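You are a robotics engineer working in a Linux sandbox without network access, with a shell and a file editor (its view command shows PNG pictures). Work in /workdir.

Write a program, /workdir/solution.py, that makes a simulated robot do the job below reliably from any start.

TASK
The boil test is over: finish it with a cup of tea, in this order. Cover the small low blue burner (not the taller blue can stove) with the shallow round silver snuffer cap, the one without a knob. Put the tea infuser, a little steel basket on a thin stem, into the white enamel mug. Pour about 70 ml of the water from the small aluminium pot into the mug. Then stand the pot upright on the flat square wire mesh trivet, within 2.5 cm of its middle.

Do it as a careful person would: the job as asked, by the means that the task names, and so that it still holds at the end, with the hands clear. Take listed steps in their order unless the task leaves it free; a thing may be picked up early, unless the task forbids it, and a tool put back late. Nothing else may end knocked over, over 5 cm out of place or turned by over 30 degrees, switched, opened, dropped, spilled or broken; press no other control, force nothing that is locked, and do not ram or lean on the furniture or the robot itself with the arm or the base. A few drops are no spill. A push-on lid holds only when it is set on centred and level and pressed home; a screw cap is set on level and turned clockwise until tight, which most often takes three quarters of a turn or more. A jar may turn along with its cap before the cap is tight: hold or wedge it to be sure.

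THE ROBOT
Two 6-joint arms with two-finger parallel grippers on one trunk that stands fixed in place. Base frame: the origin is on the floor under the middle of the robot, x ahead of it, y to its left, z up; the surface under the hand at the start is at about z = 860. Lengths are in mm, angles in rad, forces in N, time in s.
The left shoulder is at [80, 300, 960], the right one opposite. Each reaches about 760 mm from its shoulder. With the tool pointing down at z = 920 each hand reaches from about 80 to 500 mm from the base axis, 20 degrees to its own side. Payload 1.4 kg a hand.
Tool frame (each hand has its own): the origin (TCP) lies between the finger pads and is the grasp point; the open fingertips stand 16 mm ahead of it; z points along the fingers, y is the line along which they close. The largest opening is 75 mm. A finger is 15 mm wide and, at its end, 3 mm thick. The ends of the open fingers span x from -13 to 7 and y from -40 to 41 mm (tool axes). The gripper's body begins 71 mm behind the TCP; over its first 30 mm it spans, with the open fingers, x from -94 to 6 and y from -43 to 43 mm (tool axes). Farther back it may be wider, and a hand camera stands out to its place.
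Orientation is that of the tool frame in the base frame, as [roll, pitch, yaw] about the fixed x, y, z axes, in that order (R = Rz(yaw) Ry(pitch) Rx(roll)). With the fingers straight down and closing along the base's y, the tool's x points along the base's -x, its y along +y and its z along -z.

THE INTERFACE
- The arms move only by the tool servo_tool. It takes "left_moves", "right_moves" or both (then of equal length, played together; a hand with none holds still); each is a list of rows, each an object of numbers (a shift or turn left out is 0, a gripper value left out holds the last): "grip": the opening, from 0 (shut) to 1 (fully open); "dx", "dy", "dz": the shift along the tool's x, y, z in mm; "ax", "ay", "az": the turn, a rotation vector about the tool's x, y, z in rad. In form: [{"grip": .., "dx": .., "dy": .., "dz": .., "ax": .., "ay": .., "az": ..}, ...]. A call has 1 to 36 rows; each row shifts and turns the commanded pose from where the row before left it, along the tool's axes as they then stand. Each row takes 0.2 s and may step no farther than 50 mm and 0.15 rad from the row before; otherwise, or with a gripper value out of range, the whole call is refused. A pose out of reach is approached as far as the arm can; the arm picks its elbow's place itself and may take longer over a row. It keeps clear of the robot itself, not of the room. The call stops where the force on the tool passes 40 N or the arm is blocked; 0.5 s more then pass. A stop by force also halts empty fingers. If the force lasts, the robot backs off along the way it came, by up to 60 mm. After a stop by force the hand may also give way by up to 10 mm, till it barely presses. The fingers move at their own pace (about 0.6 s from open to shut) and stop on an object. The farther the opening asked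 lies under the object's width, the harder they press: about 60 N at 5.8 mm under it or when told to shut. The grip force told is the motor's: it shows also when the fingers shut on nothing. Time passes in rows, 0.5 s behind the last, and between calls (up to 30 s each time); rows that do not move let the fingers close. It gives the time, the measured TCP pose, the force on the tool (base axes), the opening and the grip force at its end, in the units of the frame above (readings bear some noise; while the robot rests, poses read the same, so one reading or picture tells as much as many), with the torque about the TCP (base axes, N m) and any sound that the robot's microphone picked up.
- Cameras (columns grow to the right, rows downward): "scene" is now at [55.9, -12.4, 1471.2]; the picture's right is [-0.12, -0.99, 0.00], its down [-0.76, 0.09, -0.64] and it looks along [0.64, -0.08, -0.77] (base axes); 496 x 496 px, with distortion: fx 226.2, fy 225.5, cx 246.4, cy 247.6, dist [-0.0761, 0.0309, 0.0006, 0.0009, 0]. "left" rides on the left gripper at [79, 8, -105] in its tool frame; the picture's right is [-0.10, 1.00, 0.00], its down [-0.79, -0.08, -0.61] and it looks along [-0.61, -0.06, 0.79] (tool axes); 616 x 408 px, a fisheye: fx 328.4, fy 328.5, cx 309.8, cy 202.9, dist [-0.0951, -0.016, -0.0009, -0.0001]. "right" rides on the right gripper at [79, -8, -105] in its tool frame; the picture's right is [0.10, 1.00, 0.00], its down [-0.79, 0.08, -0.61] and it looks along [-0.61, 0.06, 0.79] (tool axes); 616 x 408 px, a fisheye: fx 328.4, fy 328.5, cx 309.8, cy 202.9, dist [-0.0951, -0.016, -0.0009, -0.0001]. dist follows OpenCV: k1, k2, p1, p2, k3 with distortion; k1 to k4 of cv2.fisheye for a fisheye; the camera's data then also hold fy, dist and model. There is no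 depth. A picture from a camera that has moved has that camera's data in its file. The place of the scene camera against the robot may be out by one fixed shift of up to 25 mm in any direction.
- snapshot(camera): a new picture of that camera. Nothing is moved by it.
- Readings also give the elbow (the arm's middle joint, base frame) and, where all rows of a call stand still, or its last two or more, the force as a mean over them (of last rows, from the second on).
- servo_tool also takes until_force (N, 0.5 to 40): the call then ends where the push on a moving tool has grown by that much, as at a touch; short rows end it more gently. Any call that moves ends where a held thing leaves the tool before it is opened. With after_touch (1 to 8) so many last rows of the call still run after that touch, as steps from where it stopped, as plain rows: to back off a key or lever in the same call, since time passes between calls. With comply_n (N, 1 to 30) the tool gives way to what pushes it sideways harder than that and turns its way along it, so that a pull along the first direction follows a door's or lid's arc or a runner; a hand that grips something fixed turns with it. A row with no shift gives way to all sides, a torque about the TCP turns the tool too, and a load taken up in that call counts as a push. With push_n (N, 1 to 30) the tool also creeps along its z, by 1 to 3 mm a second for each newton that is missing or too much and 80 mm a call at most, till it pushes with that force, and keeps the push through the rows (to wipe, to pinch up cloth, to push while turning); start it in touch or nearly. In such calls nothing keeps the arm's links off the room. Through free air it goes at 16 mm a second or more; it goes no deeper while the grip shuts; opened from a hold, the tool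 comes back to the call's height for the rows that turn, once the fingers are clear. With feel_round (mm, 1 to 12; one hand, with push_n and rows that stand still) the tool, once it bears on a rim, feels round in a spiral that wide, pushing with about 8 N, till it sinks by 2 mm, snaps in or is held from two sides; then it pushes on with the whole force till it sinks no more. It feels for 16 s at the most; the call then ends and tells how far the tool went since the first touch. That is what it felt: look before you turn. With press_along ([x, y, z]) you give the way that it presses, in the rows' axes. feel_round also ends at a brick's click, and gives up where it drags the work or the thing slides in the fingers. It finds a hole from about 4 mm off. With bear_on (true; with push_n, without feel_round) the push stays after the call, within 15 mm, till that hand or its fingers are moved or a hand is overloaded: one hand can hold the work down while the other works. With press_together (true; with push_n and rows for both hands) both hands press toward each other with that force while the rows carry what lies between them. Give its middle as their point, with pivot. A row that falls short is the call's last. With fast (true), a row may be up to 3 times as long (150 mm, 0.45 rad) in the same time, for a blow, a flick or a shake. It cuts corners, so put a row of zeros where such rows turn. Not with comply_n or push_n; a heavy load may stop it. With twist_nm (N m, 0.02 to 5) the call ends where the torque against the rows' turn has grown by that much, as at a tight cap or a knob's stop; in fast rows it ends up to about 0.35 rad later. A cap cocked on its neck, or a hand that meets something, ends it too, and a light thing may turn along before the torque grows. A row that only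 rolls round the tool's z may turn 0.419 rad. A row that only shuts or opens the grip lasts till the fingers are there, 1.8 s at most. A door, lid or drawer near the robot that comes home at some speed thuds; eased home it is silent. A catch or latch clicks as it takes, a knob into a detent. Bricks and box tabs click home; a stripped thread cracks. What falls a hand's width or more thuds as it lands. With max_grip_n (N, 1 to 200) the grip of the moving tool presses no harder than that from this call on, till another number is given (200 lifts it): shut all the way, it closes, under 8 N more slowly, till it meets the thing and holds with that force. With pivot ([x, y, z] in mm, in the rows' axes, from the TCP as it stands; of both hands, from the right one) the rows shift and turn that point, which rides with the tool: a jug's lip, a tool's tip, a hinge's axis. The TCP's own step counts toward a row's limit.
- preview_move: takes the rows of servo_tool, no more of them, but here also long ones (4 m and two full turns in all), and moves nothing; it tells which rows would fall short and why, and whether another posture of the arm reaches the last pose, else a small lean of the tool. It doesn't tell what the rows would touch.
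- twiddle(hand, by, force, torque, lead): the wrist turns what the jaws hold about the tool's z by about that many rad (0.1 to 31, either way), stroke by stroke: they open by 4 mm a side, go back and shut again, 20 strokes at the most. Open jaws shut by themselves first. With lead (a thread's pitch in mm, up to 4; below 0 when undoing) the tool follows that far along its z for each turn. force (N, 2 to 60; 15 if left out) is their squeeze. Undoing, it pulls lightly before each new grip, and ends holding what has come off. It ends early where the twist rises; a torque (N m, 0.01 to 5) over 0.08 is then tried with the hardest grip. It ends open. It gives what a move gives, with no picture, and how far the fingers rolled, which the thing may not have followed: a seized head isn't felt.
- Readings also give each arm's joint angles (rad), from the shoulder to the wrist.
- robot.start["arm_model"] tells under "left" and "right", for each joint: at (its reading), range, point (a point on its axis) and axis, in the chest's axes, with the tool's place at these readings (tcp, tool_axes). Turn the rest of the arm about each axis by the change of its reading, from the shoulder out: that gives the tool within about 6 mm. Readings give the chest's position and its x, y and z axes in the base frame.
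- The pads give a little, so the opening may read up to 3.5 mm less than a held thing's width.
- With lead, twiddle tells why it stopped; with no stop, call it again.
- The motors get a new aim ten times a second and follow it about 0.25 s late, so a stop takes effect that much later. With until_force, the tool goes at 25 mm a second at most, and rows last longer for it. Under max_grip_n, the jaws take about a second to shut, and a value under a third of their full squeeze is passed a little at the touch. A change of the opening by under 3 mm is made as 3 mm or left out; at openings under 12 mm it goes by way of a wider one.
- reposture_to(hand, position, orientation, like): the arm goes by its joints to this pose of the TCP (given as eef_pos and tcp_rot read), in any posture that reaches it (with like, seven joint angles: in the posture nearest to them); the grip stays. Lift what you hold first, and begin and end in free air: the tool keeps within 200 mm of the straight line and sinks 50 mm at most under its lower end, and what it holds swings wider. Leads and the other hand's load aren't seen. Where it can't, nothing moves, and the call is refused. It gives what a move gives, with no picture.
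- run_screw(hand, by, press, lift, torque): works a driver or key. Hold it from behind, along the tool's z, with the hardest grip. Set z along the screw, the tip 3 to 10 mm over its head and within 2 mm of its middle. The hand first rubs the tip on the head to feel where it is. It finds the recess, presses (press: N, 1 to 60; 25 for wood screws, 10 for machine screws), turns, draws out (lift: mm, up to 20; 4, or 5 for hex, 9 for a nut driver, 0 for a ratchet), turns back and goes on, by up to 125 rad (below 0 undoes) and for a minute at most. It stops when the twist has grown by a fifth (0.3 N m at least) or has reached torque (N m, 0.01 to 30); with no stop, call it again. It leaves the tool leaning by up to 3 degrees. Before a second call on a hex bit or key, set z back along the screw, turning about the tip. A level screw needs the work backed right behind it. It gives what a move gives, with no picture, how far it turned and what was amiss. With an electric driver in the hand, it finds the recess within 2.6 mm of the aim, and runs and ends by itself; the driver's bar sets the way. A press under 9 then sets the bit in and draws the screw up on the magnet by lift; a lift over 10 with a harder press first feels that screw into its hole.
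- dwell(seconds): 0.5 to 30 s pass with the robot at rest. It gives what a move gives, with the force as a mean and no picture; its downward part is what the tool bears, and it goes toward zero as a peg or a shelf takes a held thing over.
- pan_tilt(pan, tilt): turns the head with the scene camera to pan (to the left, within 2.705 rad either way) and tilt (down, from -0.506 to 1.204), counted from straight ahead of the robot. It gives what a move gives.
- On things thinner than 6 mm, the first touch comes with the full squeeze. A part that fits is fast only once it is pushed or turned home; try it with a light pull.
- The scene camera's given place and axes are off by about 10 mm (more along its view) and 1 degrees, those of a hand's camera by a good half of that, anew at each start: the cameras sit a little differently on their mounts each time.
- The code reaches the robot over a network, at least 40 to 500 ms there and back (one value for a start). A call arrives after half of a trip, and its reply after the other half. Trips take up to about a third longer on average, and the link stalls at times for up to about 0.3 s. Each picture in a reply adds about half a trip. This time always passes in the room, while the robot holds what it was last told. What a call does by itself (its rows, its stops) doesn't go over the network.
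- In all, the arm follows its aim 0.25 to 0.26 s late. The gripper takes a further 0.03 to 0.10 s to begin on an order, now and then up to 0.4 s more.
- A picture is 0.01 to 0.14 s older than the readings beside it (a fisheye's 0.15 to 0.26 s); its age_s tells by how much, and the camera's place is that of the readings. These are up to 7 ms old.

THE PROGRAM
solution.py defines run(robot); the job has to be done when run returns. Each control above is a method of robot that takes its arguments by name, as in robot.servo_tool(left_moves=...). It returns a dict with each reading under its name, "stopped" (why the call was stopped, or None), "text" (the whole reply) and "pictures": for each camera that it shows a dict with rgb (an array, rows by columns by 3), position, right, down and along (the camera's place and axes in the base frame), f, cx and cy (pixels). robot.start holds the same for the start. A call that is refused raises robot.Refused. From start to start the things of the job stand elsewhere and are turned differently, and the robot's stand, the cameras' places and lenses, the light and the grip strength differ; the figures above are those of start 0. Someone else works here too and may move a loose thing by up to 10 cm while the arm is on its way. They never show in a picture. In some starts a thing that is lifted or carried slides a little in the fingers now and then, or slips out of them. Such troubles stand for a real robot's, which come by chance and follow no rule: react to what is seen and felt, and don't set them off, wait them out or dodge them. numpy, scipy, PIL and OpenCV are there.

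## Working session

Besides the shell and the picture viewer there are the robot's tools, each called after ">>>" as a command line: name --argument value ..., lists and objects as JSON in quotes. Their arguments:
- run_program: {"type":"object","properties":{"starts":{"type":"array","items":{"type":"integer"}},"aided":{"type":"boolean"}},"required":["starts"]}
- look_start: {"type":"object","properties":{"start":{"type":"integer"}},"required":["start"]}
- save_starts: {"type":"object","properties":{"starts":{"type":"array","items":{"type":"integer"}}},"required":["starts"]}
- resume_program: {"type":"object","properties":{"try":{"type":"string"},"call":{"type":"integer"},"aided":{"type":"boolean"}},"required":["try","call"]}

Start 0 reads:
t: 0.0
left_eef_pos: [399.2, 303.0, 885.9]
left_tcp_rot: [3.135, 0.009, 3.141]
left_force: [-1.0, 0.1, 0.6]
left_moment: [0.0, 0.01, -0.02]
left_finger_gap: 75.1
left_grip_force: 0.0
left_joint angles: [-0.005, 0.464, 0.0, 1.625, 1.042, 1.578, -0.005]
left_elbow: [198.1, 300.9, 1195.8]
right_eef_pos: [306.7, -297.7, 884.8]
right_tcp_rot: [3.135, 0.005, -3.131]
right_force: [0.0, 0.4, 0.2]
right_moment: [0.03, -0.03, 0.01]
right_finger_gap: 75.1
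right_grip_force: 0.0
right_joint angles: [0.005, 0.138, 0.0, 2.065, 0.934, 1.562, -0.005]
right_elbow: [115.8, -299.9, 1222.0]
chest position: [-0.0, 0.2, 960.0]
chest axes: [[1.0, 0.0, 0.0], [0.0, 1.0, 0.0], [0.0, 0.0, 1.0]]
head pan, tilt: [-0.12, 0.874]
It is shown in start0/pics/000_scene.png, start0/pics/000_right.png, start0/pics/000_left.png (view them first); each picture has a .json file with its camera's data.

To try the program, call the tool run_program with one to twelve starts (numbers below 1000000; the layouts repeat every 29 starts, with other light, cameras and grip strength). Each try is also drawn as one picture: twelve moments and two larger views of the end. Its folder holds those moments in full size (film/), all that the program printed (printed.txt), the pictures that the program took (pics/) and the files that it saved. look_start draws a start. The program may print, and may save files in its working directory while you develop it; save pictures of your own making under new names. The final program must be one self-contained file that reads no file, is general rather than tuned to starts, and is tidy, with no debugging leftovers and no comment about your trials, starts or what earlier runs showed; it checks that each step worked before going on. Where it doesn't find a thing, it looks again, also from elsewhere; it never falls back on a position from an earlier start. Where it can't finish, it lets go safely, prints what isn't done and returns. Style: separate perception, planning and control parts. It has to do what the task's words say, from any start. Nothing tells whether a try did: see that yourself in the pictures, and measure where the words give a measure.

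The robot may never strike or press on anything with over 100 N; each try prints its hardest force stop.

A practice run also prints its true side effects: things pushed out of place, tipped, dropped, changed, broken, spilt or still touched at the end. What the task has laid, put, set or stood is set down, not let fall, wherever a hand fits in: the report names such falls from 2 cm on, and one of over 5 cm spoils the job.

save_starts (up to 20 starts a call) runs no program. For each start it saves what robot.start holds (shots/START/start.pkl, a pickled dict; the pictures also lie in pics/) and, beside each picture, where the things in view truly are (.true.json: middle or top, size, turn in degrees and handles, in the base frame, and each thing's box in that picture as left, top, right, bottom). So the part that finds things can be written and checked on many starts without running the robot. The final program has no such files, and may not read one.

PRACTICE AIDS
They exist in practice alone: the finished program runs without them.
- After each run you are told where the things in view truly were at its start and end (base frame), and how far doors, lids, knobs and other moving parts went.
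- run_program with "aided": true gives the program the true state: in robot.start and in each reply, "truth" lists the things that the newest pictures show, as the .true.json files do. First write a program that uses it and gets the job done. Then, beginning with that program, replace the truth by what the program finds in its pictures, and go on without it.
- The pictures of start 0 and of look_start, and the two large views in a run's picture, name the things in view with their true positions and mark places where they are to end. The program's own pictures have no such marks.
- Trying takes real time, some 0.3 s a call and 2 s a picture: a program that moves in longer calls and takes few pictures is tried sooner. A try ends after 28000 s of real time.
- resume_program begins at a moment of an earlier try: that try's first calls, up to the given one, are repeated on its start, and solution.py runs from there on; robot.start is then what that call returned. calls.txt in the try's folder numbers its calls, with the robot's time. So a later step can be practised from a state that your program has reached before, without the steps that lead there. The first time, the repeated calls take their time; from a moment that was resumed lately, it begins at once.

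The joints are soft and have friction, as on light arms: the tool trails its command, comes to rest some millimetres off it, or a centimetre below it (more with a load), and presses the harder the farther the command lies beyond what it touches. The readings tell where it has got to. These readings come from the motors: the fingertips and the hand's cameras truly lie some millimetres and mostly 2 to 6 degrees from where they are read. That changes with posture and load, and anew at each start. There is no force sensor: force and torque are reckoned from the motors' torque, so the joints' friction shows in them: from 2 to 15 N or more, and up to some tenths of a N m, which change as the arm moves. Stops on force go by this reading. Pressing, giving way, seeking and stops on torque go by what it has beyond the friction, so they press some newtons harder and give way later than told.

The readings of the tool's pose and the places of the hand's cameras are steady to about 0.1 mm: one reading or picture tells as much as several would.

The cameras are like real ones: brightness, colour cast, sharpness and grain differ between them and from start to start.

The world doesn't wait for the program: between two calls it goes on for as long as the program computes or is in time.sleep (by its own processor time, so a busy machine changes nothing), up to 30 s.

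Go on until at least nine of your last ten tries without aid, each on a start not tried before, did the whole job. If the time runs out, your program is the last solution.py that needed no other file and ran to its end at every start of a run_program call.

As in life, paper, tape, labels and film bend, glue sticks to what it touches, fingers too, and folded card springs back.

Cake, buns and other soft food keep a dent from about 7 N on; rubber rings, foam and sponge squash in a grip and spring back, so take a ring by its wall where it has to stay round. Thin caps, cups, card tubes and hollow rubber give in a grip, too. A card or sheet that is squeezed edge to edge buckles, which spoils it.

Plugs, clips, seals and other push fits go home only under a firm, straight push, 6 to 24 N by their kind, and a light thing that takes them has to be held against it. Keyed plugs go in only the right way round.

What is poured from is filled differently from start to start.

```bash
cd /workdir; ls -laR . | head -50; cat start0/pics/*.json; nproc; free -g; python3 -c "import cv2, scipy, numpy; print(cv2.__version__, scipy.__version__, numpy.__version__)"; pip list 2>/dev/null
```

```text
.:
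total 16
drwxr-xr-x  4 agent agent 4096 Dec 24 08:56 .
drwxr-xr-x 22 root  root  4096 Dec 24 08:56 ..
drwxr-xr-x  2 agent agent 4096 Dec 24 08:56 pics
drwxr-xr-x  3 agent agent 4096 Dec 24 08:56 start0

./pics:
total 8
drwxr-xr-x 2 agent agent 4096 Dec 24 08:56 .
drwxr-xr-x 4 agent agent 4096 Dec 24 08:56 ..

./start0:
total 12
drwxr-xr-x 3 agent agent 4096 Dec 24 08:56 .
drwxr-xr-x 4 agent agent 4096 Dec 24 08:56 ..
drwxr-xr-x 2 agent agent 4096 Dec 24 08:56 pics

./start0/pics:
total 1016
drwxr-xr-x 2 agent agent   4096 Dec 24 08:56 .
drwxr-xr-x 3 agent agent   4096 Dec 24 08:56 ..
-rw-r--r-- 1 agent agent    271 Jan  1  1970 000_left.json
-rw-r--r-- 1 agent agent 338551 Jan  1  1970 000_left.png
-rw-r--r-- 1 agent agent    273 Jan  1  1970 000_right.json
-rw-r--r-- 1 agent agent 358332 Jan  1  1970 000_right.png
-rw-r--r-- 1 agent agent    274 Jan  1  1970 000_scene.json
-rw-r--r-- 1 agent agent 317599 Jan  1  1970 000_scene.png
{"position": [318.0, 310.2, 989.4], "right": [0.0993, 0.995, 0.009], "down": [0.781, -0.0836, 0.6189], "along": [0.6166, -0.0545, -0.7855], "f": 328.4, "cx": 309.8, "cy": 202.9, "fy": 328.5, "dist": [-0.0951, -0.016, -0.0009, -0.0001], "model": "fisheye", "age_s": 0.157}{"position": [228.2, -308.2, 988.8], "right": [-0.1064, 0.9943, 0.0077], "down": [0.7828, 0.079, 0.6173], "along": [0.6132, 0.0717, -0.7867], "f": 328.4, "cx": 309.8, "cy": 202.9, "fy": 328.5, "dist": [-0.0951, -0.016, -0.0009, -0.0001], "model": "fisheye", "age_s": 0.175}{"position": [55.9, -12.4, 1471.2], "right": [-0.1209, -0.9927, 0.0], "down": [-0.7615, 0.0928, -0.6415], "along": [0.6368, -0.0776, -0.7671], "f": 226.2, "cx": 246.4, "cy": 247.6, "fy": 225.5, "dist": [-0.0761, 0.0309, 0.0006, 0.0009, 0], "model": "radial", "age_s": 0.034}2
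               total        used        free      shared  buff/cache   available
Mem:               3           0           3           0           0           3
Swap:              0           0           0
4.12.0 1.16.1 2.3.5
```

View /workdir/start0/pics/000_scene.png

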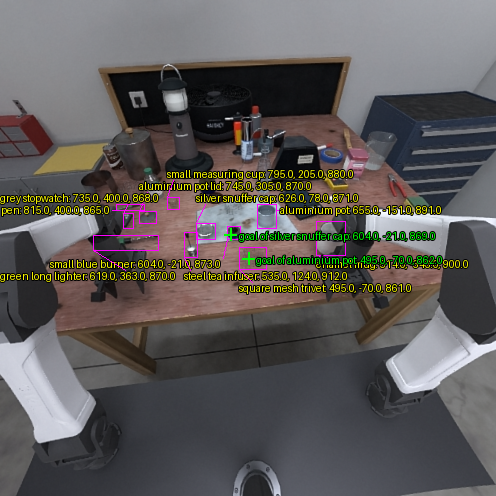

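View /workdir/start0/pics/000_right.png

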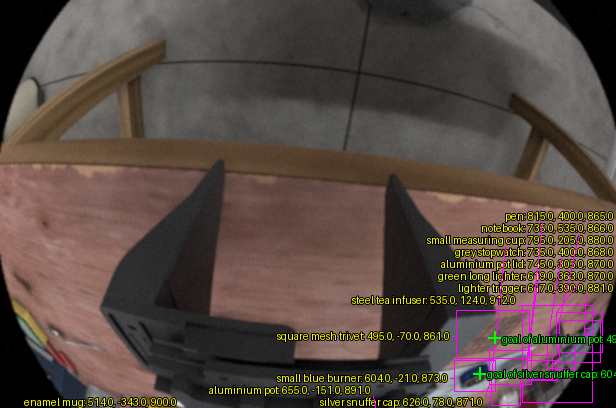

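View /workdir/start0/pics/000_left.png

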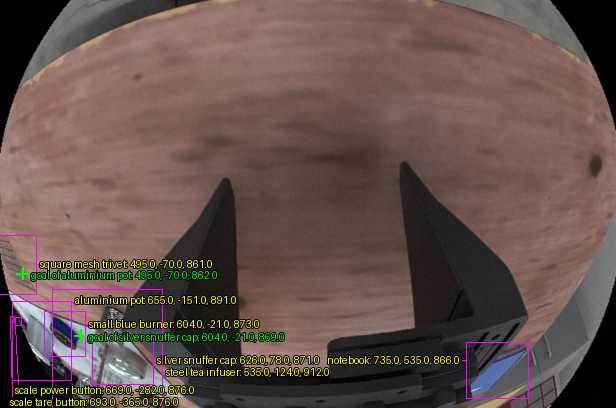

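>>> save_starts --starts '[0,1,2,3,4,5,6,7,8,9,10,11,12,13,14,15,16,17,18,19]'

```text
shots/0: start.pkl, pics/000_scene.true.json, pics/000_right.true.json, pics/000_left.true.json
shots/1: start.pkl, pics/000_scene.true.json, pics/000_right.true.json, pics/000_left.true.json
shots/2: start.pkl, pics/000_scene.true.json, pics/000_right.true.json, pics/000_left.true.json
shots/3: start.pkl, pics/000_scene.true.json, pics/000_right.true.json, pics/000_left.true.json
shots/4: start.pkl, pics/000_scene.true.json, pics/000_right.true.json, pics/000_left.true.json
shots/5: start.pkl, pics/000_scene.true.json, pics/000_right.true.json, pics/000_left.true.json
shots/6: start.pkl, pics/000_scene.true.json, pics/000_right.true.json, pics/000_left.true.json
shots/7: start.pkl, pics/000_scene.true.json, pics/000_right.true.json, pics/000_left.true.json
shots/8: start.pkl, pics/000_scene.true.json, pics/000_right.true.json, pics/000_left.true.json
shots/9: start.pkl, pics/000_scene.true.json, pics/000_right.true.json, pics/000_left.true.json
shots/10: start.pkl, pics/000_scene.true.json, pics/000_right.true.json, pics/000_left.true.json
shots/11: start.pkl, pics/000_scene.true.json, pics/000_right.true.json, pics/000_left.true.json
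shots/12: start.pkl, pics/000_scene.true.json, pics/000_right.true.json, pics/000_left.true.json
shots/13: start.pkl, pics/000_scene.true.json, pics/000_right.true.json, pics/000_left.true.json
shots/14: start.pkl, pics/000_scene.true.json, pics/000_right.true.json, pics/000_left.true.json
shots/15: start.pkl, pics/000_scene.true.json, pics/000_right.true.json, pics/000_left.true.json
shots/16: start.pkl, pics/000_scene.true.json, pics/000_right.true.json, pics/000_left.true.json
shots/17: start.pkl, pics/000_scene.true.json, pics/000_right.true.json, pics/000_left.true.json
shots/18: start.pkl, pics/000_scene.true.json, pics/000_right.true.json, pics/000_left.true.json
shots/19: start.pkl, pics/000_scene.true.json, pics/000_right.true.json, pics/000_left.true.json
```

```bash
cd /workdir; ls -R shots/0; cat shots/0/pics/000_scene.true.json; python3 -c "
import pickle
d=pickle.load(open('shots/0/start.pkl','rb'))
for k,v in d.items():
    if k=='pictures':
        for c,p in v.items(): print(c,{a:(b if a!='rgb' else b.shape) for a,b in p.items()})
    else: print(k,repr(v))
"
```

```text
shots/0:
pics
start.pkl

shots/0/pics:
000_left.json
000_left.png
000_left.true.json
000_right.json
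000_right.png
000_right.true.json
000_scene.json
000_scene.png
000_scene.true.json
{"time_s": 0.0, "things": [{"name": "silver snuffer cap", "centre": [626.0, 78.0, 871.0], "size": [65.0, 64.0, 19.0], "yaw": 127.0, "tilt": 0, "foot_top_z": [862.0, 881.0], "box": [196, 223, 215, 239]}, {"name": "small blue burner", "centre": [604.0, -21.0, 873.0], "size": [49.0, 49.0, 22.0], "yaw": -23.0, "tilt": 0, "foot_top_z": [862.0, 884.0], "box": [227, 226, 240, 239]}, {"name": "steel tea infuser", "centre": [535.0, 124.0, 912.0], "size": [29.0, 29.0, 105.0], "yaw": 135.0, "tilt": 0, "foot_top_z": [860.0, 965.0], "box": [184, 232, 197, 257]}, {"name": "enamel mug", "centre": [514.0, -343.0, 900.0], "size": [118.0, 86.0, 80.0], "yaw": -36.0, "tilt": 0, "foot_top_z": [860.0, 940.0], "handles": [[560.0, -376.0, 911.0]], "box": [316, 221, 345, 255]}, {"name": "aluminium pot", "centre": [655.0, -151.0, 891.0], "size": [68.0, 78.0, 59.0], "yaw": -160.0, "tilt": 0, "foot_top_z": [862.0, 920.0], "box": [257, 204, 276, 228]}, {"name": "mesh trivet top", "top": [495.0, -70.0, 862.0], "size": [76.0, 76.0], "yaw": -90.0}, {"name": "lighter trigger", "centre": [617.0, 390.0, 881.0], "handles": [[617.0, 390.0, 884.0]], "moves": "slides", "axis": [0.0, 0.0, -1.0], "now": -0.0, "shut_open": [0.0, 3.0]}, {"name": "green long lighter", "centre": [619.0, 363.0, 870.0], "size": [225.0, 30.0, 20.0], "yaw": -86.0, "tilt": 0, "foot_top_z": [860.0, 880.0], "box": [93, 235, 158, 250]}, {"name": "square mesh trivet", "centre": [495.0, -70.0, 861.0], "size": [80.0, 80.0, 2.0], "yaw": -90.0, "tilt": 0, "foot_top_z": [860.0, 862.0], "box": [239, 247, 266, 269]}, {"name": "aluminium pot lid", "centre": [745.0, 305.0, 870.0], "size": [67.0, 67.0, 21.0], "yaw": -90.0, "tilt": 0, "foot_top_z": [860.0, 881.0], "box":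 [139, 211, 156, 223]}, {"name": "grey stopwatch", "centre": [735.0, 400.0, 868.0], "size": [58.0, 70.0, 17.0], "yaw": -102.0, "tilt": 0, "foot_top_z": [860.0, 877.0], "box": [123, 213, 133, 228]}, {"name": "scale power button", "centre": [669.0, -282.0, 876.0], "handles": [[669.0, -282.0, 879.0]], "moves": "slides", "axis": [0.0, 0.0, -1.0], "now": -0.0, "shut_open": [0.0, 2.0]}, {"name": "scale tare button", "centre": [693.0, -365.0, 876.0], "handles": [[693.0, -365.0, 879.0]], "moves": "slides", "axis": [0.0, 0.0, -1.0], "now": -0.0, "shut_open": [0.0, 2.0]}, {"name": "small measuring cup", "centre": [795.0, 205.0, 880.0], "size": [41.0, 41.0, 40.0], "yaw": -70.0, "tilt": 0, "foot_top_z": [860.0, 900.0], "box": [167, 197, 179, 209]}, {"name": "notebook", "centre": [735.0, 535.0, 866.0], "size": [110.0, 150.0, 13.0], "yaw": -86.0, "tilt": 0, "foot_top_z": [860.0, 873.0]}, {"name": "pen", "centre": [815.0, 400.0, 865.0], "size": [142.0, 12.0, 10.0], "yaw": -82.0, "tilt": 0, "foot_top_z": [860.0, 870.0], "box": [116, 204, 144, 210]}]}stopped None
text 't: 0.0\nleft_eef_pos: [399.2, 303.0, 885.9]\nleft_tcp_rot: [3.135, 0.009, 3.141]\nleft_force: [-1.0, 0.1, 0.6]\nleft_moment: [0.0, 0.01, -0.02]\nleft_finger_gap: 75.1\nleft_grip_force: 0.0\nleft_joint angles: [-0.005, 0.464, 0.0, 1.625, 1.042, 1.578, -0.005]\nleft_elbow: [198.1, 300.9, 1195.8]\nright_eef_pos: [306.7, -297.7, 884.8]\nright_tcp_rot: [3.135, 0.005, -3.131]\nright_force: [0.0, 0.4, 0.2]\nright_moment: [0.03, -0.03, 0.01]\nright_finger_gap: 75.1\nright_grip_force: 0.0\nright_joint angles: [0.005, 0.138, 0.0, 2.065, 0.934, 1.562, -0.005]\nright_elbow: [115.8, -299.9, 1222.0]\nchest position: [-0.0, 0.2, 960.0]\nchest axes: [[1.0, 0.0, 0.0], [0.0, 1.0, 0.0], [0.0, 0.0, 1.0]]\nhead pan, tilt: [-0.12, 0.874]'
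t 0.0
left_eef_pos [399.2, 303.0, 885.9]
left_tcp_rot [3.135, 0.009, 3.141]
left_force [-1.0, 0.1, 0.6]
left_moment [0.0, 0.01, -0.02]
left_finger_gap 75.1
left_grip_force 0.0
left_joint angles [-0.005, 0.464, 0.0, 1.625, 1.042, 1.578, -0.005]
left_elbow [198.1, 300.9, 1195.8]
right_eef_pos [306.7, -297.7, 884.8]
right_tcp_rot [3.135, 0.005, -3.131]
right_force [0.0, 0.4, 0.2]
right_moment [0.03, -0.03, 0.01]
right_finger_gap 75.1
right_grip_force 0.0
right_joint angles [0.005, 0.138, 0.0, 2.065, 0.934, 1.562, -0.005]
right_elbow [115.8, -299.9, 1222.0]
chest position [-0.0, 0.2, 960.0]
chest axes [[1.0, 0.0, 0.0], [0.0, 1.0, 0.0], [0.0, 0.0, 1.0]]
head pan, tilt [-0.12, 0.874]
scene {'position': array([  55.9,  -12.4, 1471.2]), 'right': array([-0.1209, -0.9927,  0.    ]), 'down': array([-0.7615,  0.0928, -0.6415]), 'along': array([ 0.6368, -0.0776, -0.7671]), 'f': 226.2, 'cx': 246.4, 'cy': 247.6, 'fy': 225.5, 'dist': array([-0.0761,  0.0309,  0.0006,  0.0009,  0.    ]), 'model': 'radial', 'age_s': 0.034, 'rgb': (496, 496, 3)}
right {'position': array([ 228.2, -308.2,  988.8]), 'right': array([-0.1064,  0.9943,  0.0077]), 'down': array([0.7828, 0.079 , 0.6173]), 'along': array([ 0.6132,  0.0717, -0.7867]), 'f': 328.4, 'cx': 309.8, 'cy': 202.9, 'fy': 328.5, 'dist': array([-0.0951, -0.016 , -0.0009, -0.0001]), 'model': 'fisheye', 'age_s': 0.175, 'rgb': (408, 616, 3)}
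left {'position': array([318. , 310.2, 989.4]), 'right': array([0.0993, 0.995 , 0.009 ]), 'down': array([ 0.781 , -0.0836,  0.6189]), 'along': array([ 0.6166, -0.0545, -0.7855]), 'f': 328.4, 'cx': 309.8, 'cy': 202.9, 'fy': 328.5, 'dist': array([-0.0951, -0.016 , -0.0009, -0.0001]), 'model': 'fisheye', 'age_s': 0.157, 'rgb': (408, 616, 3)}
arm_model {'left': {'at': [-0.00471, 0.46461, 0.0, 1.62508, 1.04231, 1.5783, -0.00506], 'range': [[-2.58309, 3.01942], [-1.53589, 2.05949], [0.0, 0.0], [0.03491, 3.05433], [-1.53589, 1.53589], [0.03491, 3.10669], [-2.05949, 2.05949]], 'point': [[60.0, 300.0, -40.9], [80.0, 300.1, 0.0], [80.0, 300.1, 0.0], [198.3, 300.6, 236.0], [440.8, 301.8, 166.6], [481.0, 302.0, 93.0], [441.8, 302.1, 57.3]], 'axis': [[0.0, 0.0, -1.0], [-0.0047, 1.0, 0.0], [0.0, 0.0, 0.0], [-0.0047, 1.0, 0.0], [-0.0047, 1.0, 0.0], [0.9999, 0.0047, 0.0096], [-0.0095, -0.0076, 0.9999]], 'slides': [False, False, False, False, False, False, False], 'tcp': [399.1, 303.1, -74.1], 'tool_axes': [[-1.0, 0.0004, -0.0095], [0.0003, 1.0, 0.0076], [0.0095, 0.0076, -0.9999]]}, 'right': {'at': [0.00489, 0.13736, 0.0, 2.06525, 0.9334, 1.56294, -0.00541], 'range': [[-2.58309, 3.01942], [-1.53589, 2.05949], [0.0, 0.0], [0.03491, 3.05433], [-1.53589, 1.53589], [0.03491, 3.10669], [-2.05949, 2.05949]], 'point': [[60.0, -300.0, -40.9], [80.0, -299.9, 0.0], [80.0, -299.9, 0.0], [116.2, -299.7, 261.5], [349.3, -298.6, 165.2], [389.2, -298.4, 91.4], [349.9, -298.3, 55.9]], 'axis': [[0.0, 0.0, 1.0], [-0.0048, 1.0, 0.0], [0.0, 0.0, 0.0], [-0.0048, 1.0, 0.0], [-0.0048, 1.0, 0.0], [-1.0, -0.0048, -0.0056], [0.0055, 0.0079, -1.0]], 'slides': [False, False, False, False, False, False, False], 'tcp': [306.6, -297.7, -75.3], 'tool_axes': [[-0.9999, -0.0102, -0.0056], [-0.0103, 0.9999, 0.0078], [0.0055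, 0.0079, -1.0]]}}
```

>>> save_starts --starts '[20,21,22,23,24,25,26,27,28,29,30,31,32,33,34,35,36,37,38,39]'

```text
shots/20: start.pkl, pics/000_scene.true.json, pics/000_right.true.json, pics/000_left.true.json
shots/21: start.pkl, pics/000_scene.true.json, pics/000_right.true.json, pics/000_left.true.json
shots/22: start.pkl, pics/000_scene.true.json, pics/000_right.true.json, pics/000_left.true.json
shots/23: start.pkl, pics/000_scene.true.json, pics/000_right.true.json, pics/000_left.true.json
shots/24: start.pkl, pics/000_scene.true.json, pics/000_right.true.json, pics/000_left.true.json
shots/25: start.pkl, pics/000_scene.true.json, pics/000_right.true.json, pics/000_left.true.json
shots/26: start.pkl, pics/000_scene.true.json, pics/000_right.true.json, pics/000_left.true.json
shots/27: start.pkl, pics/000_scene.true.json, pics/000_right.true.json, pics/000_left.true.json
shots/28: start.pkl, pics/000_scene.true.json, pics/000_right.true.json, pics/000_left.true.json
shots/29: start.pkl, pics/000_scene.true.json, pics/000_right.true.json, pics/000_left.true.json
shots/30: start.pkl, pics/000_scene.true.json, pics/000_right.true.json, pics/000_left.true.json
shots/31: start.pkl, pics/000_scene.true.json, pics/000_right.true.json, pics/000_left.true.json
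shots/32: start.pkl, pics/000_scene.true.json, pics/000_right.true.json, pics/000_left.true.json
shots/33: start.pkl, pics/000_scene.true.json, pics/000_right.true.json, pics/000_left.true.json
shots/34: start.pkl, pics/000_scene.true.json, pics/000_right.true.json, pics/000_left.true.json
shots/35: start.pkl, pics/000_scene.true.json, pics/000_right.true.json, pics/000_left.true.json
shots/36: start.pkl, pics/000_scene.true.json, pics/000_right.true.json, pics/000_left.true.json
shots/37: start.pkl, pics/000_scene.true.json, pics/000_right.true.json, pics/000_left.true.json
shots/38: start.pkl, pics/000_scene.true.json, pics/000_right.true.json, pics/000_left.true.json
shots/39: start.pkl, pics/000_scene.true.json, pics/000_right.true.json, pics/000_left.true.json
```

```bash
cd /workdir; mkdir -p dev view; cat > dev/list.py <<'E'
import json,pickle,sys
for s in range(40):
    T={}
    for c in ['scene','left','right']:
        for t in json.load(open(f'shots/{s}/pics/000_{c}.true.json'))['things']: T.setdefault(t['name'],t)
    d=pickle.load(open(f'shots/{s}/start.pkl','rb'))
    o=f'{s:2d} '
    for n in ['silver snuffer cap','small blue burner','steel tea infuser','enamel mug','aluminium pot','square mesh trivet']:
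        t=T.get(n)
        o+= ' | '+(f"{n.split()[-1][:3]} {t['centre'][0]:.0f},{t['centre'][1]:.0f} y{t['yaw']:.0f} {'x'.join('%.0f'%v for v in t['size'])} z{t['foot_top_z'][0]:.0f}" if t else 'none')
    print(o)
    if len(sys.argv)>1: print('     ',d['left_eef_pos'],d['right_eef_pos'],d['head pan, tilt'],d['chest position'],[ (c,p['rgb'].shape[:2],p['f'],p['model']) for c,p in d['pictures'].items()], d['pictures']['scene']['position'])
E
python3 dev/list.py; python3 dev/list.py 1 | grep '^   ' | head -12
python3 -c "
from PIL import Image
im=Image.open('shots/0/pics/000_scene.png').crop((80,140,380,320)).resize((1500,900),Image.LANCZOS).save('view/a.png')"
```

```text
 0  | cap 626,78 y127 65x64x19 z862 | bur 604,-21 y-23 49x49x22 z862 | inf 535,124 y135 29x29x105 z860 | mug 514,-343 y-36 118x86x80 z860 | pot 655,-151 y-160 68x78x59 z862 | tri 495,-70 y-90 80x80x2 z860
 1  | cap 622,147 y-111 65x64x19 z862 | bur 626,8 y-140 49x49x22 z862 | inf 540,152 y-136 29x29x105 z860 | mug 556,-243 y116 118x86x80 z860 | pot 757,-48 y93 68x78x59 z862 | tri 495,30 y-90 80x80x2 z860
 2  | cap 693,229 y-57 65x64x19 z862 | bur 656,140 y167 49x49x22 z862 | inf 499,216 y125 29x29x105 z860 | mug 513,-174 y161 118x86x80 z860 | pot 664,-11 y-83 68x78x59 z862 | tri 495,80 y-90 80x80x2 z860
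 3  | cap 668,132 y37 65x64x19 z862 | bur 600,-40 y-171 49x49x22 z862 | inf 423,55 y-67 29x29x105 z860 | mug 447,-202 y-41 118x86x80 z860 | pot 713,-102 y149 68x78x59 z862 | tri 495,-20 y-90 80x80x2 z860
 4  | cap 626,174 y-172 65x64x19 z862 | bur 628,45 y-80 49x49x22 z862 | inf 382,184 y-81 29x29x105 z860 | mug 440,-160 y-108 118x86x80 z860 | pot 720,-56 y-17 68x78x59 z862 | tri 495,30 y-90 80x80x2 z860
 5  | cap 625,105 y62 65x64x19 z862 | bur 646,13 y-89 49x49x22 z862 | inf 358,122 y79 29x29x105 z860 | mug 383,-279 y-166 118x86x80 z860 | pot 667,-93 y49 68x78x59 z862 | tri 495,-20 y-90 80x80x2 z860
 6  | cap 648,71 y-111 65x64x19 z862 | bur 629,-50 y-123 49x49x22 z862 | inf 418,114 y30 29x29x105 z860 | mug 392,-263 y71 118x86x80 z860 | pot 621,-149 y-141 68x78x59 z862 | tri 495,-70 y-90 80x80x2 z860
 7  | cap 655,129 y-78 65x64x19 z862 | bur 599,-30 y-144 49x49x22 z862 | inf 364,151 y-9 29x29x105 z860 | mug 490,-170 y95 118x86x80 z860 | pot 704,-106 y130 68x78x59 z862 | tri 495,-20 y-90 80x80x2 z860
 8  | cap 644,91 y91 65x64x19 z862 | bur 610,-7 y22 49x49x22 z862 | inf 493,218 y159 29x29x105 z860 | mug 423,-235 y-154 118x86x80 z860 | pot 757,-93 y20 68x78x59 z862 | tri 495,-20 y-90 80x80x2 z860
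 9  | cap 638,127 y-66 65x64x19 z862 | bur 631,14 y-77 49x49x22 z862 | inf 496,120 y-43 29x29x105 z860 | mug 395,-228 y-70 118x86x80 z860 | pot 763,-85 y178 68x78x59 z862 | tri 495,-20 y-90 80x80x2 z860
10  | cap 625,161 y47 65x64x19 z862 | bur 647,68 y74 49x49x22 z862 | inf 558,241 y31 29x29x105 z860 | mug 495,-218 y172 118x86x80 z860 | pot 615,-22 y77 68x78x59 z862 | tri 495,30 y-90 80x80x2 z860
11  | cap 683,219 y-7 65x64x19 z862 | bur 700,145 y-90 49x49x22 z862 | inf 426,180 y-89 29x29x105 z860 | mug 560,-24 y75 118x86x80 z860 | pot 734,50 y159 68x78x59 z862 | tri 545,130 y-90 80x80x2 z860
12  | cap 718,174 y-71 65x64x19 z862 | bur 677,38 y7 49x49x22 z862 | inf 605,0 y113 29x29x105 z860 | mug 498,-242 y-170 118x86x80 z860 | pot 678,-67 y89 68x78x59 z862 | tri 545,30 y-90 80x80x2 z860
13  | cap 627,94 y-139 65x64x19 z862 | bur 650,-5 y-90 49x49x22 z862 | inf 467,88 y-52 29x29x105 z860 | mug 538,-280 y95 118x86x80 z860 | pot 645,-108 y100 68x78x59 z862 | tri 495,-20 y-90 80x80x2 z860
14  | cap 605,100 y-156 65x64x19 z862 | bur 606,-8 y-84 49x49x22 z862 | inf 482,40 y85 29x29x105 z860 | mug 388,-198 y31 118x86x80 z860 | pot 683,-88 y-88 68x78x59 z862 | tri 495,-20 y-90 80x80x2 z860
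15  | cap 611,130 y-5 65x64x19 z862 | bur 608,26 y-170 49x49x22 z862 | inf 439,204 y114 29x29x105 z860 | mug 449,-183 y-1 118x86x80 z860 | pot 684,-92 y-123 68x78x59 z862 | tri 495,-20 y-90 80x80x2 z860
16  | cap 649,166 y80 65x64x19 z862 | bur 615,61 y-170 49x49x22 z862 | inf 549,176 y80 29x29x105 z860 | mug 367,-210 y-156 118x86x80 z860 | pot 704,-54 y56 68x78x59 z862 | tri 495,30 y-90 80x80x2 z860
17  | cap 632,180 y20 65x64x19 z862 | bur 619,71 y68 49x49x22 z862 | inf 484,238 y171 29x29x105 z860 | mug 436,-175 y162 118x86x80 z860 | pot 727,8 y74 68x78x59 z862 | tri 495,80 y-90 80x80x2 z860
18  | cap 722,185 y-174 65x64x19 z862 | bur 673,79 y167 49x49x22 z862 | inf 602,106 y148 29x29x105 z860 | mug 560,-246 y-11 118x86x80 z860 | pot 670,-31 y-125 68x78x59 z862 | tri 545,30 y-90 80x80x2 z860
19  | cap 624,100 y-115 65x64x19 z862 | bur 621,-18 y-91 49x49x22 z862 | inf 514,172 y93 29x29x105 z860 | mug 441,-284 y117 118x86x80 z860 | pot 723,-111 y-100 68x78x59 z862 | tri 495,-20 y-90 80x80x2 z860
20  | cap 710,168 y115 65x64x19 z862 | bur 696,71 y174 49x49x22 z862 | inf 473,160 y150 29x29x105 z860 | mug 550,-205 y-154 118x86x80 z860 | pot 697,-47 y178 68x78x59 z862 | tri 545,30 y-90 80x80x2 z860
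21  | cap 608,112 y-24 65x64x19 z862 | bur 647,26 y22 49x49x22 z862 | inf 441,216 y26 29x29x105 z860 | mug 480,-254 y77 118x86x80 z860 | pot 713,-103 y1 68x78x59 z862 | tri 495,-20 y-90 80x80x2 z860
22  | cap 654,182 y54 65x64x19 z862 | bur 642,92 y-96 49x49x22 z862 | inf 481,157 y77 29x29x105 z860 | mug 421,-77 y78 118x86x80 z860 | pot 669,-54 y-23 68x78x59 z862 | tri 495,30 y-90 80x80x2 z860
23  | cap 607,115 y-50 65x64x19 z862 | bur 650,-5 y-90 49x49x22 z862 | inf 418,184 y-64 29x29x105 z860 | mug 471,-236 y56 118x86x80 z860 | pot 649,-100 y48 68x78x59 z862 | tri 495,-20 y-90 80x80x2 z860
24  | cap 699,121 y-157 65x64x19 z862 | bur 654,29 y78 49x49x22 z862 | inf 533,168 y92 29x29x105 z860 | mug 464,-106 y0 118x86x80 z860 | pot 632,-93 y151 68x78x59 z862 | tri 495,-20 y-90 80x80x2 z860
25  | cap 680,168 y-71 65x64x19 z862 | bur 687,82 y-114 49x49x22 z862 | inf 485,232 y49 29x29x105 z860 | mug 558,-264 y-4 118x86x80 z860 | pot 694,-59 y92 68x78x59 z862 | tri 545,30 y-90 80x80x2 z860
26  | cap 723,130 y88 65x64x19 z862 | bur 632,7 y-175 49x49x22 z862 | inf 379,132 y-29 29x29x105 z860 | mug 480,-259 y172 118x86x80 z860 | pot 655,-96 y-88 68x78x59 z862 | tri 495,-20 y-90 80x80x2 z860
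27  | cap 617,129 y48 65x64x19 z862 | bur 650,45 y-90 49x49x22 z862 | inf 375,66 y130 29x29x105 z860 | mug 381,-209 y178 118x86x80 z860 | pot 667,-52 y-138 68x78x59 z862 | tri 495,30 y-90 80x80x2 z860
28  | cap 632,8 y0 65x64x19 z862 | bur 610,-105 y60 49x49x22 z862 | inf 446,8 y17 29x29x105 z860 | mug 463,-280 y-80 118x86x80 z860 | pot 727,-150 y153 68x78x59 z862 | tri 495,-70 y-90 80x80x2 z860
29  | cap 626,78 y127 65x64x19 z862 | bur 604,-21 y-23 49x49x22 z862 | inf 535,124 y135 29x29x105 z860 | mug 514,-343 y-36 118x86x80 z860 | pot 655,-151 y-160 68x78x59 z862 | tri 495,-70 y-90 80x80x2 z860
30  | cap 622,147 y-111 65x64x19 z862 | bur 626,8 y-140 49x49x22 z862 | inf 540,152 y-136 29x29x105 z860 | mug 556,-243 y116 118x86x80 z860 | pot 757,-48 y93 68x78x59 z862 | tri 495,30 y-90 80x80x2 z860
31  | cap 693,229 y-57 65x64x19 z862 | bur 656,140 y167 49x49x22 z862 | inf 499,216 y125 29x29x105 z860 | mug 513,-174 y161 118x86x80 z860 | pot 664,-11 y-83 68x78x59 z862 | tri 495,80 y-90 80x80x2 z860
32  | cap 668,132 y37 65x64x19 z862 | bur 600,-40 y-171 49x49x22 z862 | inf 423,55 y-67 29x29x105 z860 | mug 447,-202 y-41 118x86x80 z860 | pot 713,-102 y149 68x78x59 z862 | tri 495,-20 y-90 80x80x2 z860
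33  | cap 626,174 y-172 65x64x19 z862 | bur 628,45 y-80 49x49x22 z862 | inf 382,184 y-81 29x29x105 z860 | mug 440,-160 y-108 118x86x80 z860 | pot 720,-56 y-17 68x78x59 z862 | tri 495,30 y-90 80x80x2 z860
34  | cap 625,105 y62 65x64x19 z862 | bur 646,13 y-89 49x49x22 z862 | inf 358,122 y79 29x29x105 z860 | mug 383,-279 y-166 118x86x80 z860 | pot 667,-93 y49 68x78x59 z862 | tri 495,-20 y-90 80x80x2 z860
35  | cap 648,71 y-111 65x64x19 z862 | bur 629,-50 y-123 49x49x22 z862 | inf 418,114 y30 29x29x105 z860 | mug 392,-263 y71 118x86x80 z860 | pot 621,-149 y-141 68x78x59 z862 | tri 495,-70 y-90 80x80x2 z860
36  | cap 655,129 y-78 65x64x19 z862 | bur 599,-30 y-144 49x49x22 z862 | inf 364,151 y-9 29x29x105 z860 | mug 490,-170 y95 118x86x80 z860 | pot 704,-106 y130 68x78x59 z862 | tri 495,-20 y-90 80x80x2 z860
37  | cap 644,91 y91 65x64x19 z862 | bur 610,-7 y22 49x49x22 z862 | inf 493,218 y159 29x29x105 z860 | mug 423,-235 y-154 118x86x80 z860 | pot 757,-93 y20 68x78x59 z862 | tri 495,-20 y-90 80x80x2 z860
38  | cap 638,127 y-66 65x64x19 z862 | bur 631,14 y-77 49x49x22 z862 | inf 496,120 y-43 29x29x105 z860 | mug 395,-228 y-70 118x86x80 z860 | pot 763,-85 y178 68x78x59 z862 | tri 495,-20 y-90 80x80x2 z860
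39  | cap 625,161 y47 65x64x19 z862 | bur 647,68 y74 49x49x22 z862 | inf 558,241 y31 29x29x105 z860 | mug 495,-218 y172 118x86x80 z860 | pot 615,-22 y77 68x78x59 z862 | tri 495,30 y-90 80x80x2 z860
      [399.2, 303.0, 885.9] [306.7, -297.7, 884.8] [-0.12, 0.874] [-0.0, 0.2, 960.0] [('scene', (496, 496), 226.2, 'radial'), ('right', (408, 616), 328.4, 'fisheye'), ('left', (408, 616), 328.4, 'fisheye')] [  55.9  -12.4 1471.2]
      [399.6, 300.6, 885.6] [397.1, -301.1, 884.6] [-0.192, 0.726] [0.1, 0.1, 960.1] [('scene', (496, 496), 196.8, 'radial'), ('right', (408, 616), 328.4, 'fisheye'), ('left', (408, 616), 328.4, 'fisheye')] [  65.9  -21.7 1487.4]
      [398.3, 300.3, 886.4] [397.8, -301.7, 885.0] [0.035, 0.742] [0.0, -0.1, 959.9] [('scene', (496, 496), 248.0, 'radial'), ('right', (408, 616), 328.4, 'fisheye'), ('left', (408, 616), 328.4, 'fisheye')] [  66.7    3.9 1485.4]
      [397.6, 300.7, 885.3] [306.6, -300.2, 884.5] [-0.098, 0.887] [0.1, 0.1, 960.1] [('scene', (496, 496), 232.4, 'radial'), ('right', (408, 616), 328.4, 'fisheye'), ('left', (408, 616), 328.4, 'fisheye')] [  55.1   -9.9 1470. ]
      [397.6, 299.9, 886.4] [399.8, -299.5, 885.6] [0.03, 0.885] [-0.1, -0.2, 960.2] [('scene', (496, 496), 273.3, 'radial'), ('right', (408, 616), 328.4, 'fisheye'), ('left', (408, 616), 328.4, 'fisheye')] [  55.6    3.  1470.1]
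      [393.9, 300.4, 894.9] [497.2, -300.5, 887.5] [-0.328, 0.925] [-0.1, -0.1, 960.1] [('scene', (496, 496), 256.9, 'radial'), ('right', (408, 616), 328.4, 'fisheye'), ('left', (408, 616), 328.4, 'fisheye')] [  47.   -31.6 1466.1]
      [399.3, 300.6, 890.1] [498.5, -300.7, 889.1] [-0.133, 0.785] [0.0, -0.0, 959.9] [('scene', (496, 496), 229.1, 'radial'), ('right', (408, 616), 328.4, 'fisheye'), ('left', (408, 616), 328.4, 'fisheye')] [  62.7  -14.5 1480.7]
      [398.2, 302.1, 885.5] [306.4, -299.8, 884.2] [-0.211, 1.04] [0.0, 0.0, 959.9] [('scene', (496, 496), 228.8, 'radial'), ('right', (408, 616), 328.4, 'fisheye'), ('left', (408, 616), 328.4, 'fisheye')] [  39.4  -18.4 1455.4]
      [396.8, 298.3, 888.0] [497.2, -297.6, 887.2] [-0.154, 0.789] [0.0, 0.1, 960.0] [('scene', (496, 496), 262.7, 'radial'), ('right', (408, 616), 328.4, 'fisheye'), ('left', (408, 616), 328.4, 'fisheye')] [  62.1  -16.9 1480.2]
      [396.6, 299.5, 884.6] [497.5, -299.4, 884.1] [-0.136, 0.859] [0.2, -0.0, 960.0] [('scene', (496, 496), 244.6, 'radial'), ('right', (408, 616), 328.4, 'fisheye'), ('left', (408, 616), 328.4, 'fisheye')] [  56.9  -14.1 1472.9]
      [398.5, 296.7, 885.0] [303.3, -300.5, 884.6] [-0.01, 0.867] [0.1, 0.1, 960.0] [('scene', (496, 496), 225.5, 'radial'), ('right', (408, 616), 328.4, 'fisheye'), ('left', (408, 616), 328.4, 'fisheye')] [ 5.7200e+01 -1.0000e+00  1.4719e+03]
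      [396.7, 298.8, 886.6] [397.9, -301.3, 885.4] [-0.061, 0.693] [-0.1, 0.1, 960.1] [('scene', (496, 496), 221.4, 'radial'), ('right', (408, 616), 328.4, 'fisheye'), ('left', (408, 616), 328.4, 'fisheye')] [  69.9   -7.1 1491.1]Exception ignored on flushing sys.stdout:
BrokenPipeError: [Errno 32] Broken pipe
```

View /workdir/view/a.png

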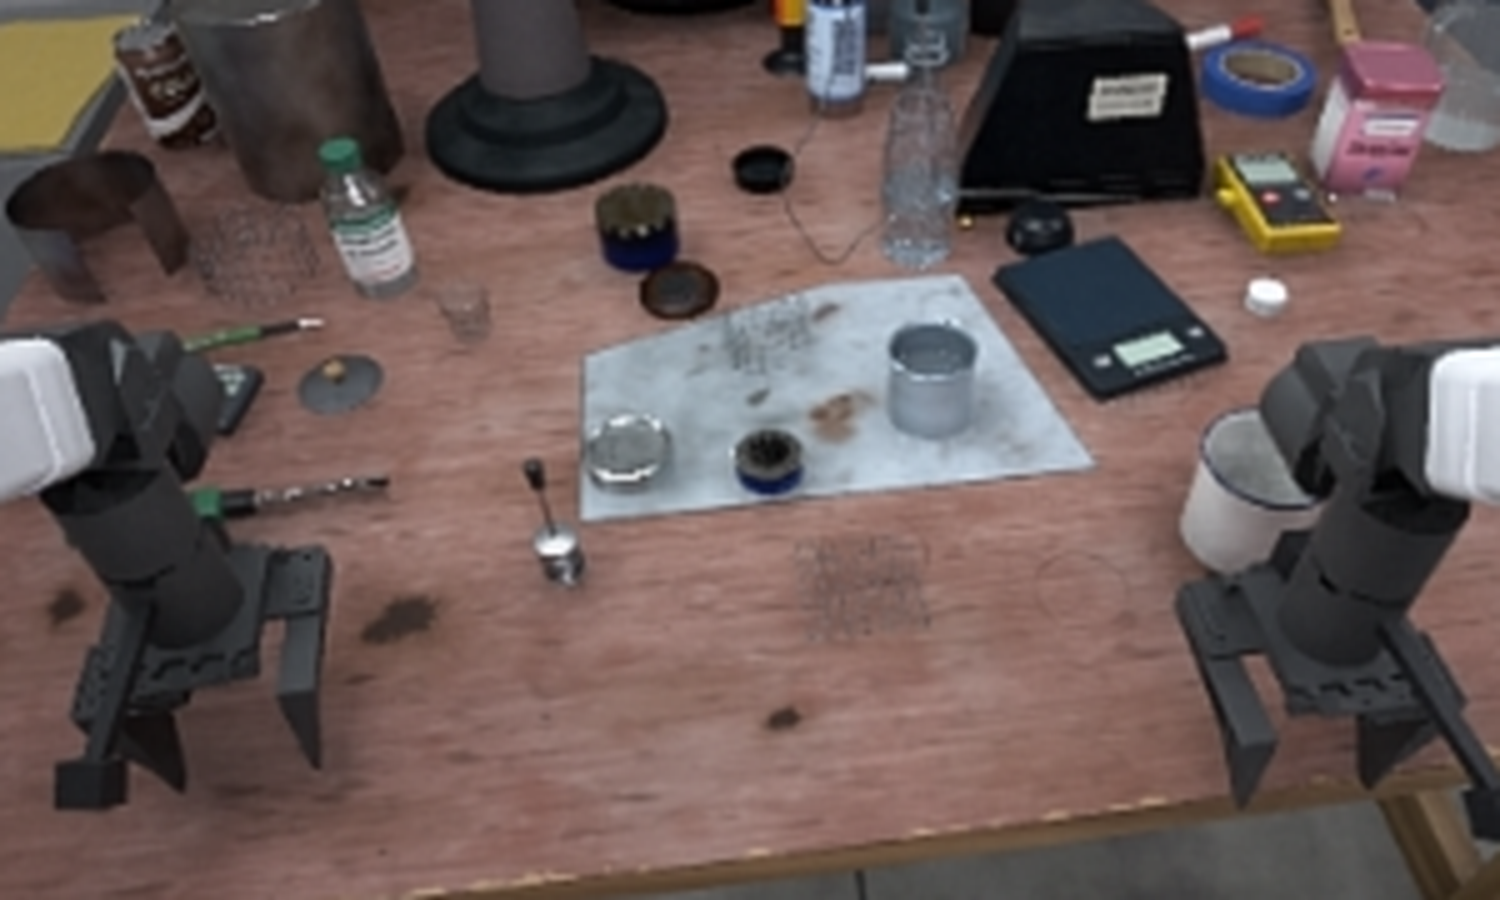

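```bash
cd /workdir; cat > dev/cam.py <<'E'
import numpy as np, cv2, pickle, json
def proj(p,P):
    P=np.asarray(P,float)
    d=P-np.asarray(p['position'])
    x=d@np.asarray(p['right']);y=d@np.asarray(p['down']);z=d@np.asarray(p['along'])
    k=p.get('dist',[0]*5); fy=p.get('fy',p['f'])
    if p.get('model')=='fisheye':
        r=np.hypot(x,y)+1e-9; th=np.arctan2(r,z); t2=th*th
        td=th*(1+t2*(k[0]+t2*(k[1]+t2*(k[2]+t2*k[3]))))
        a=x/r*td;b=y/r*td
    else:
        x=x/z;y=y/z;r2=x*x+y*y
        g=1+r2*(k[0]+r2*(k[1]+r2*k[4]))
        a=x*g+2*k[2]*x*y+k[3]*(r2+2*x*x); b=y*g+k[2]*(r2+2*y*y)+2*k[3]*x*y
    return np.stack([p['cx']+p['f']*a,p['cy']+fy*b],-1)
def ortho(p,z=860,xr=(300,900),yr=(-450,450),res=1.0):
    xs=np.arange(xr[1],xr[0],-res);ys=np.arange(yr[1],yr[0],-res)
    X,Y=np.meshgrid(xs,ys,indexing='ij')
    uv=proj(p,np.stack([X,Y,np.full_like(X,z)],-1)).astype(np.float32)
    return cv2.remap(p['rgb'],uv[...,0],uv[...,1],cv2.INTER_CUBIC)
def start(s): return pickle.load(open(f'/workdir/shots/{s}/start.pkl','rb'))
def truth(s):
    T={}
    for c in ['scene','left','right']:
        for t in json.load(open(f'/workdir/shots/{s}/pics/000_{c}.true.json'))['things']: T.setdefault(t['name'],t)
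    return T
def save(n,im): cv2.imwrite('/workdir/view/'+n+'.png',im[...,::-1] if im.ndim==3 else im)
def grid(ims,c):
    ims=list(ims)
    while len(ims)%c: ims.append(np.zeros_like(ims[0]))
    return np.vstack([np.hstack(ims[i:i+c]) for i in range(0,len(ims),c)])
E
cd dev; python3 -c "
from cam import *
save('a',grid([ortho(start(s)['pictures']['scene'],res=1.5,xr=(300,1000)) for s in range(1,10)],3))
for s in range(40):
    d=start(s);p=d['pictures']['scene'];print(s,p['rgb'].shape,p['f'],p['model'],d['left_eef_pos'],d['right_eef_pos'],d['pictures']['left']['f'], sorted(truth(s).keys()) if s<3 else '')
"
```

```text
0 (496, 496, 3) 226.2 radial [399.2, 303.0, 885.9] [306.7, -297.7, 884.8] 328.4 ['aluminium pot', 'aluminium pot lid', 'enamel mug', 'green long lighter', 'grey stopwatch', 'lighter trigger', 'mesh trivet top', 'notebook', 'pen', 'scale power button', 'scale tare button', 'silver snuffer cap', 'small blue burner', 'small measuring cup', 'square mesh trivet', 'steel tea infuser']
1 (496, 496, 3) 196.8 radial [399.6, 300.6, 885.6] [397.1, -301.1, 884.6] 328.4 ['aluminium pot', 'aluminium pot lid', 'black digital scale', 'enamel mug', 'green long lighter', 'lighter trigger', 'mesh trivet top', 'scale power button', 'scale tare button', 'silver snuffer cap', 'small blue burner', 'square mesh trivet', 'steel tea infuser', 'stopwatch start button', 'teaspoon', 'white bottle cap']
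2 (496, 496, 3) 248.0 radial [398.3, 300.3, 886.4] [397.8, -301.7, 885.0] 328.4 ['aluminium heat sheet', 'aluminium pot', 'aluminium pot lid', 'black digital scale', 'enamel mug', 'green long lighter', 'lighter trigger', 'mesh trivet top', 'scale power button', 'scale tare button', 'silver snuffer cap', 'small blue burner', 'square mesh trivet', 'steel tea infuser', 'teaspoon', 'white bottle cap']
3 (496, 496, 3) 232.4 radial [397.6, 300.7, 885.3] [306.6, -300.2, 884.5] 328.4 
4 (496, 496, 3) 273.3 radial [397.6, 299.9, 886.4] [399.8, -299.5, 885.6] 328.4 
5 (496, 496, 3) 256.9 radial [393.9, 300.4, 894.9] [497.2, -300.5, 887.5] 328.4 
6 (496, 496, 3) 229.1 radial [399.3, 300.6, 890.1] [498.5, -300.7, 889.1] 328.4 
7 (496, 496, 3) 228.8 radial [398.2, 302.1, 885.5] [306.4, -299.8, 884.2] 328.4 
8 (496, 496, 3) 262.7 radial [396.8, 298.3, 888.0] [497.2, -297.6, 887.2] 328.4 
9 (496, 496, 3) 244.6 radial [396.6, 299.5, 884.6] [497.5, -299.4, 884.1] 328.4 
10 (496, 496, 3) 225.5 radial [398.5, 296.7, 885.0] [303.3, -300.5, 884.6] 328.4 
11 (496, 496, 3) 221.4 radial [396.7, 298.8, 886.6] [397.9, -301.3, 885.4] 328.4 
12 (496, 496, 3) 239.4 radial [397.5, 300.6, 886.1] [308.1, -300.5, 884.9] 328.4 
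13 (496, 496, 3) 228.6 radial [397.6, 297.4, 886.0] [396.4, -300.4, 885.4] 328.4 
14 (496, 496, 3) 253.3 radial [397.4, 300.9, 885.0] [497.3, -302.0, 883.5] 328.4 
15 (496, 496, 3) 200.2 radial [396.9, 299.2, 885.7] [394.6, -302.1, 885.6] 328.4 
16 (496, 496, 3) 217.3 radial [394.1, 302.8, 890.9] [497.9, -302.5, 883.3] 328.4 
17 (496, 496, 3) 266.0 radial [308.7, 300.5, 886.3] [397.8, -300.2, 885.5] 328.4 
18 (496, 496, 3) 259.5 radial [397.5, 299.4, 886.6] [398.8, -297.8, 885.9] 328.4 
19 (496, 496, 3) 204.5 radial [396.6, 301.4, 885.0] [306.7, -302.2, 884.5] 328.4 
20 (496, 496, 3) 244.5 radial [395.9, 297.6, 891.1] [397.1, -297.0, 885.2] 328.4 
21 (496, 496, 3) 245.8 radial [397.2, 299.2, 885.0] [308.9, -300.7, 885.3] 328.4 
22 (496, 496, 3) 212.1 radial [396.9, 300.6, 885.6] [399.4, -300.6, 885.3] 328.4 
23 (496, 496, 3) 264.9 radial [399.1, 300.8, 885.4] [308.1, -301.1, 884.8] 328.4 
24 (496, 496, 3) 227.7 radial [397.4, 299.3, 885.4] [397.7, -299.5, 885.0] 328.4 
25 (496, 496, 3) 226.9 radial [307.6, 298.9, 885.5] [397.1, -297.8, 885.7] 328.4 
26 (496, 496, 3) 212.0 radial [396.5, 301.9, 885.3] [307.0, -300.5, 884.6] 328.4 
27 (496, 496, 3) 260.3 radial [396.8, 297.3, 885.4] [499.1, -302.6, 889.7] 328.4 
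28 (496, 496, 3) 262.6 radial [395.8, 301.1, 887.8] [306.6, -302.1, 884.5] 328.4 
29 (496, 496, 3) 248.2 radial [399.0, 300.7, 886.0] [307.0, -300.0, 884.7] 328.4 
30 (496, 496, 3) 203.1 radial [399.2, 303.3, 885.9] [397.4, -299.6, 885.2] 328.4 
31 (496, 496, 3) 203.9 radial [397.9, 299.3, 886.4] [398.1, -299.6, 885.8] 328.4 
32 (496, 496, 3) 197.2 radial [397.3, 301.2, 885.1] [306.7, -299.9, 884.3] 328.4 
33 (496, 496, 3) 231.0 radial [397.5, 297.2, 885.3] [399.4, -300.5, 884.9] 328.4 
34 (496, 496, 3) 201.4 radial [394.7, 302.6, 895.5] [497.3, -300.6, 887.3] 328.4 
35 (496, 496, 3) 268.8 radial [398.9, 301.6, 889.0] [498.6, -300.8, 889.1] 328.4 
36 (496, 496, 3) 273.4 radial [398.4, 302.0, 885.1] [306.4, -300.0, 884.3] 328.4 
37 (496, 496, 3) 234.4 radial [396.9, 301.0, 887.8] [497.4, -298.5, 887.3] 328.4 
38 (496, 496, 3) 208.1 radial [396.6, 299.6, 885.5] [497.9, -297.0, 885.1] 328.4 
39 (496, 496, 3) 243.5 radial [398.6, 299.4, 884.6] [303.5, -299.9, 884.7] 328.4 
```

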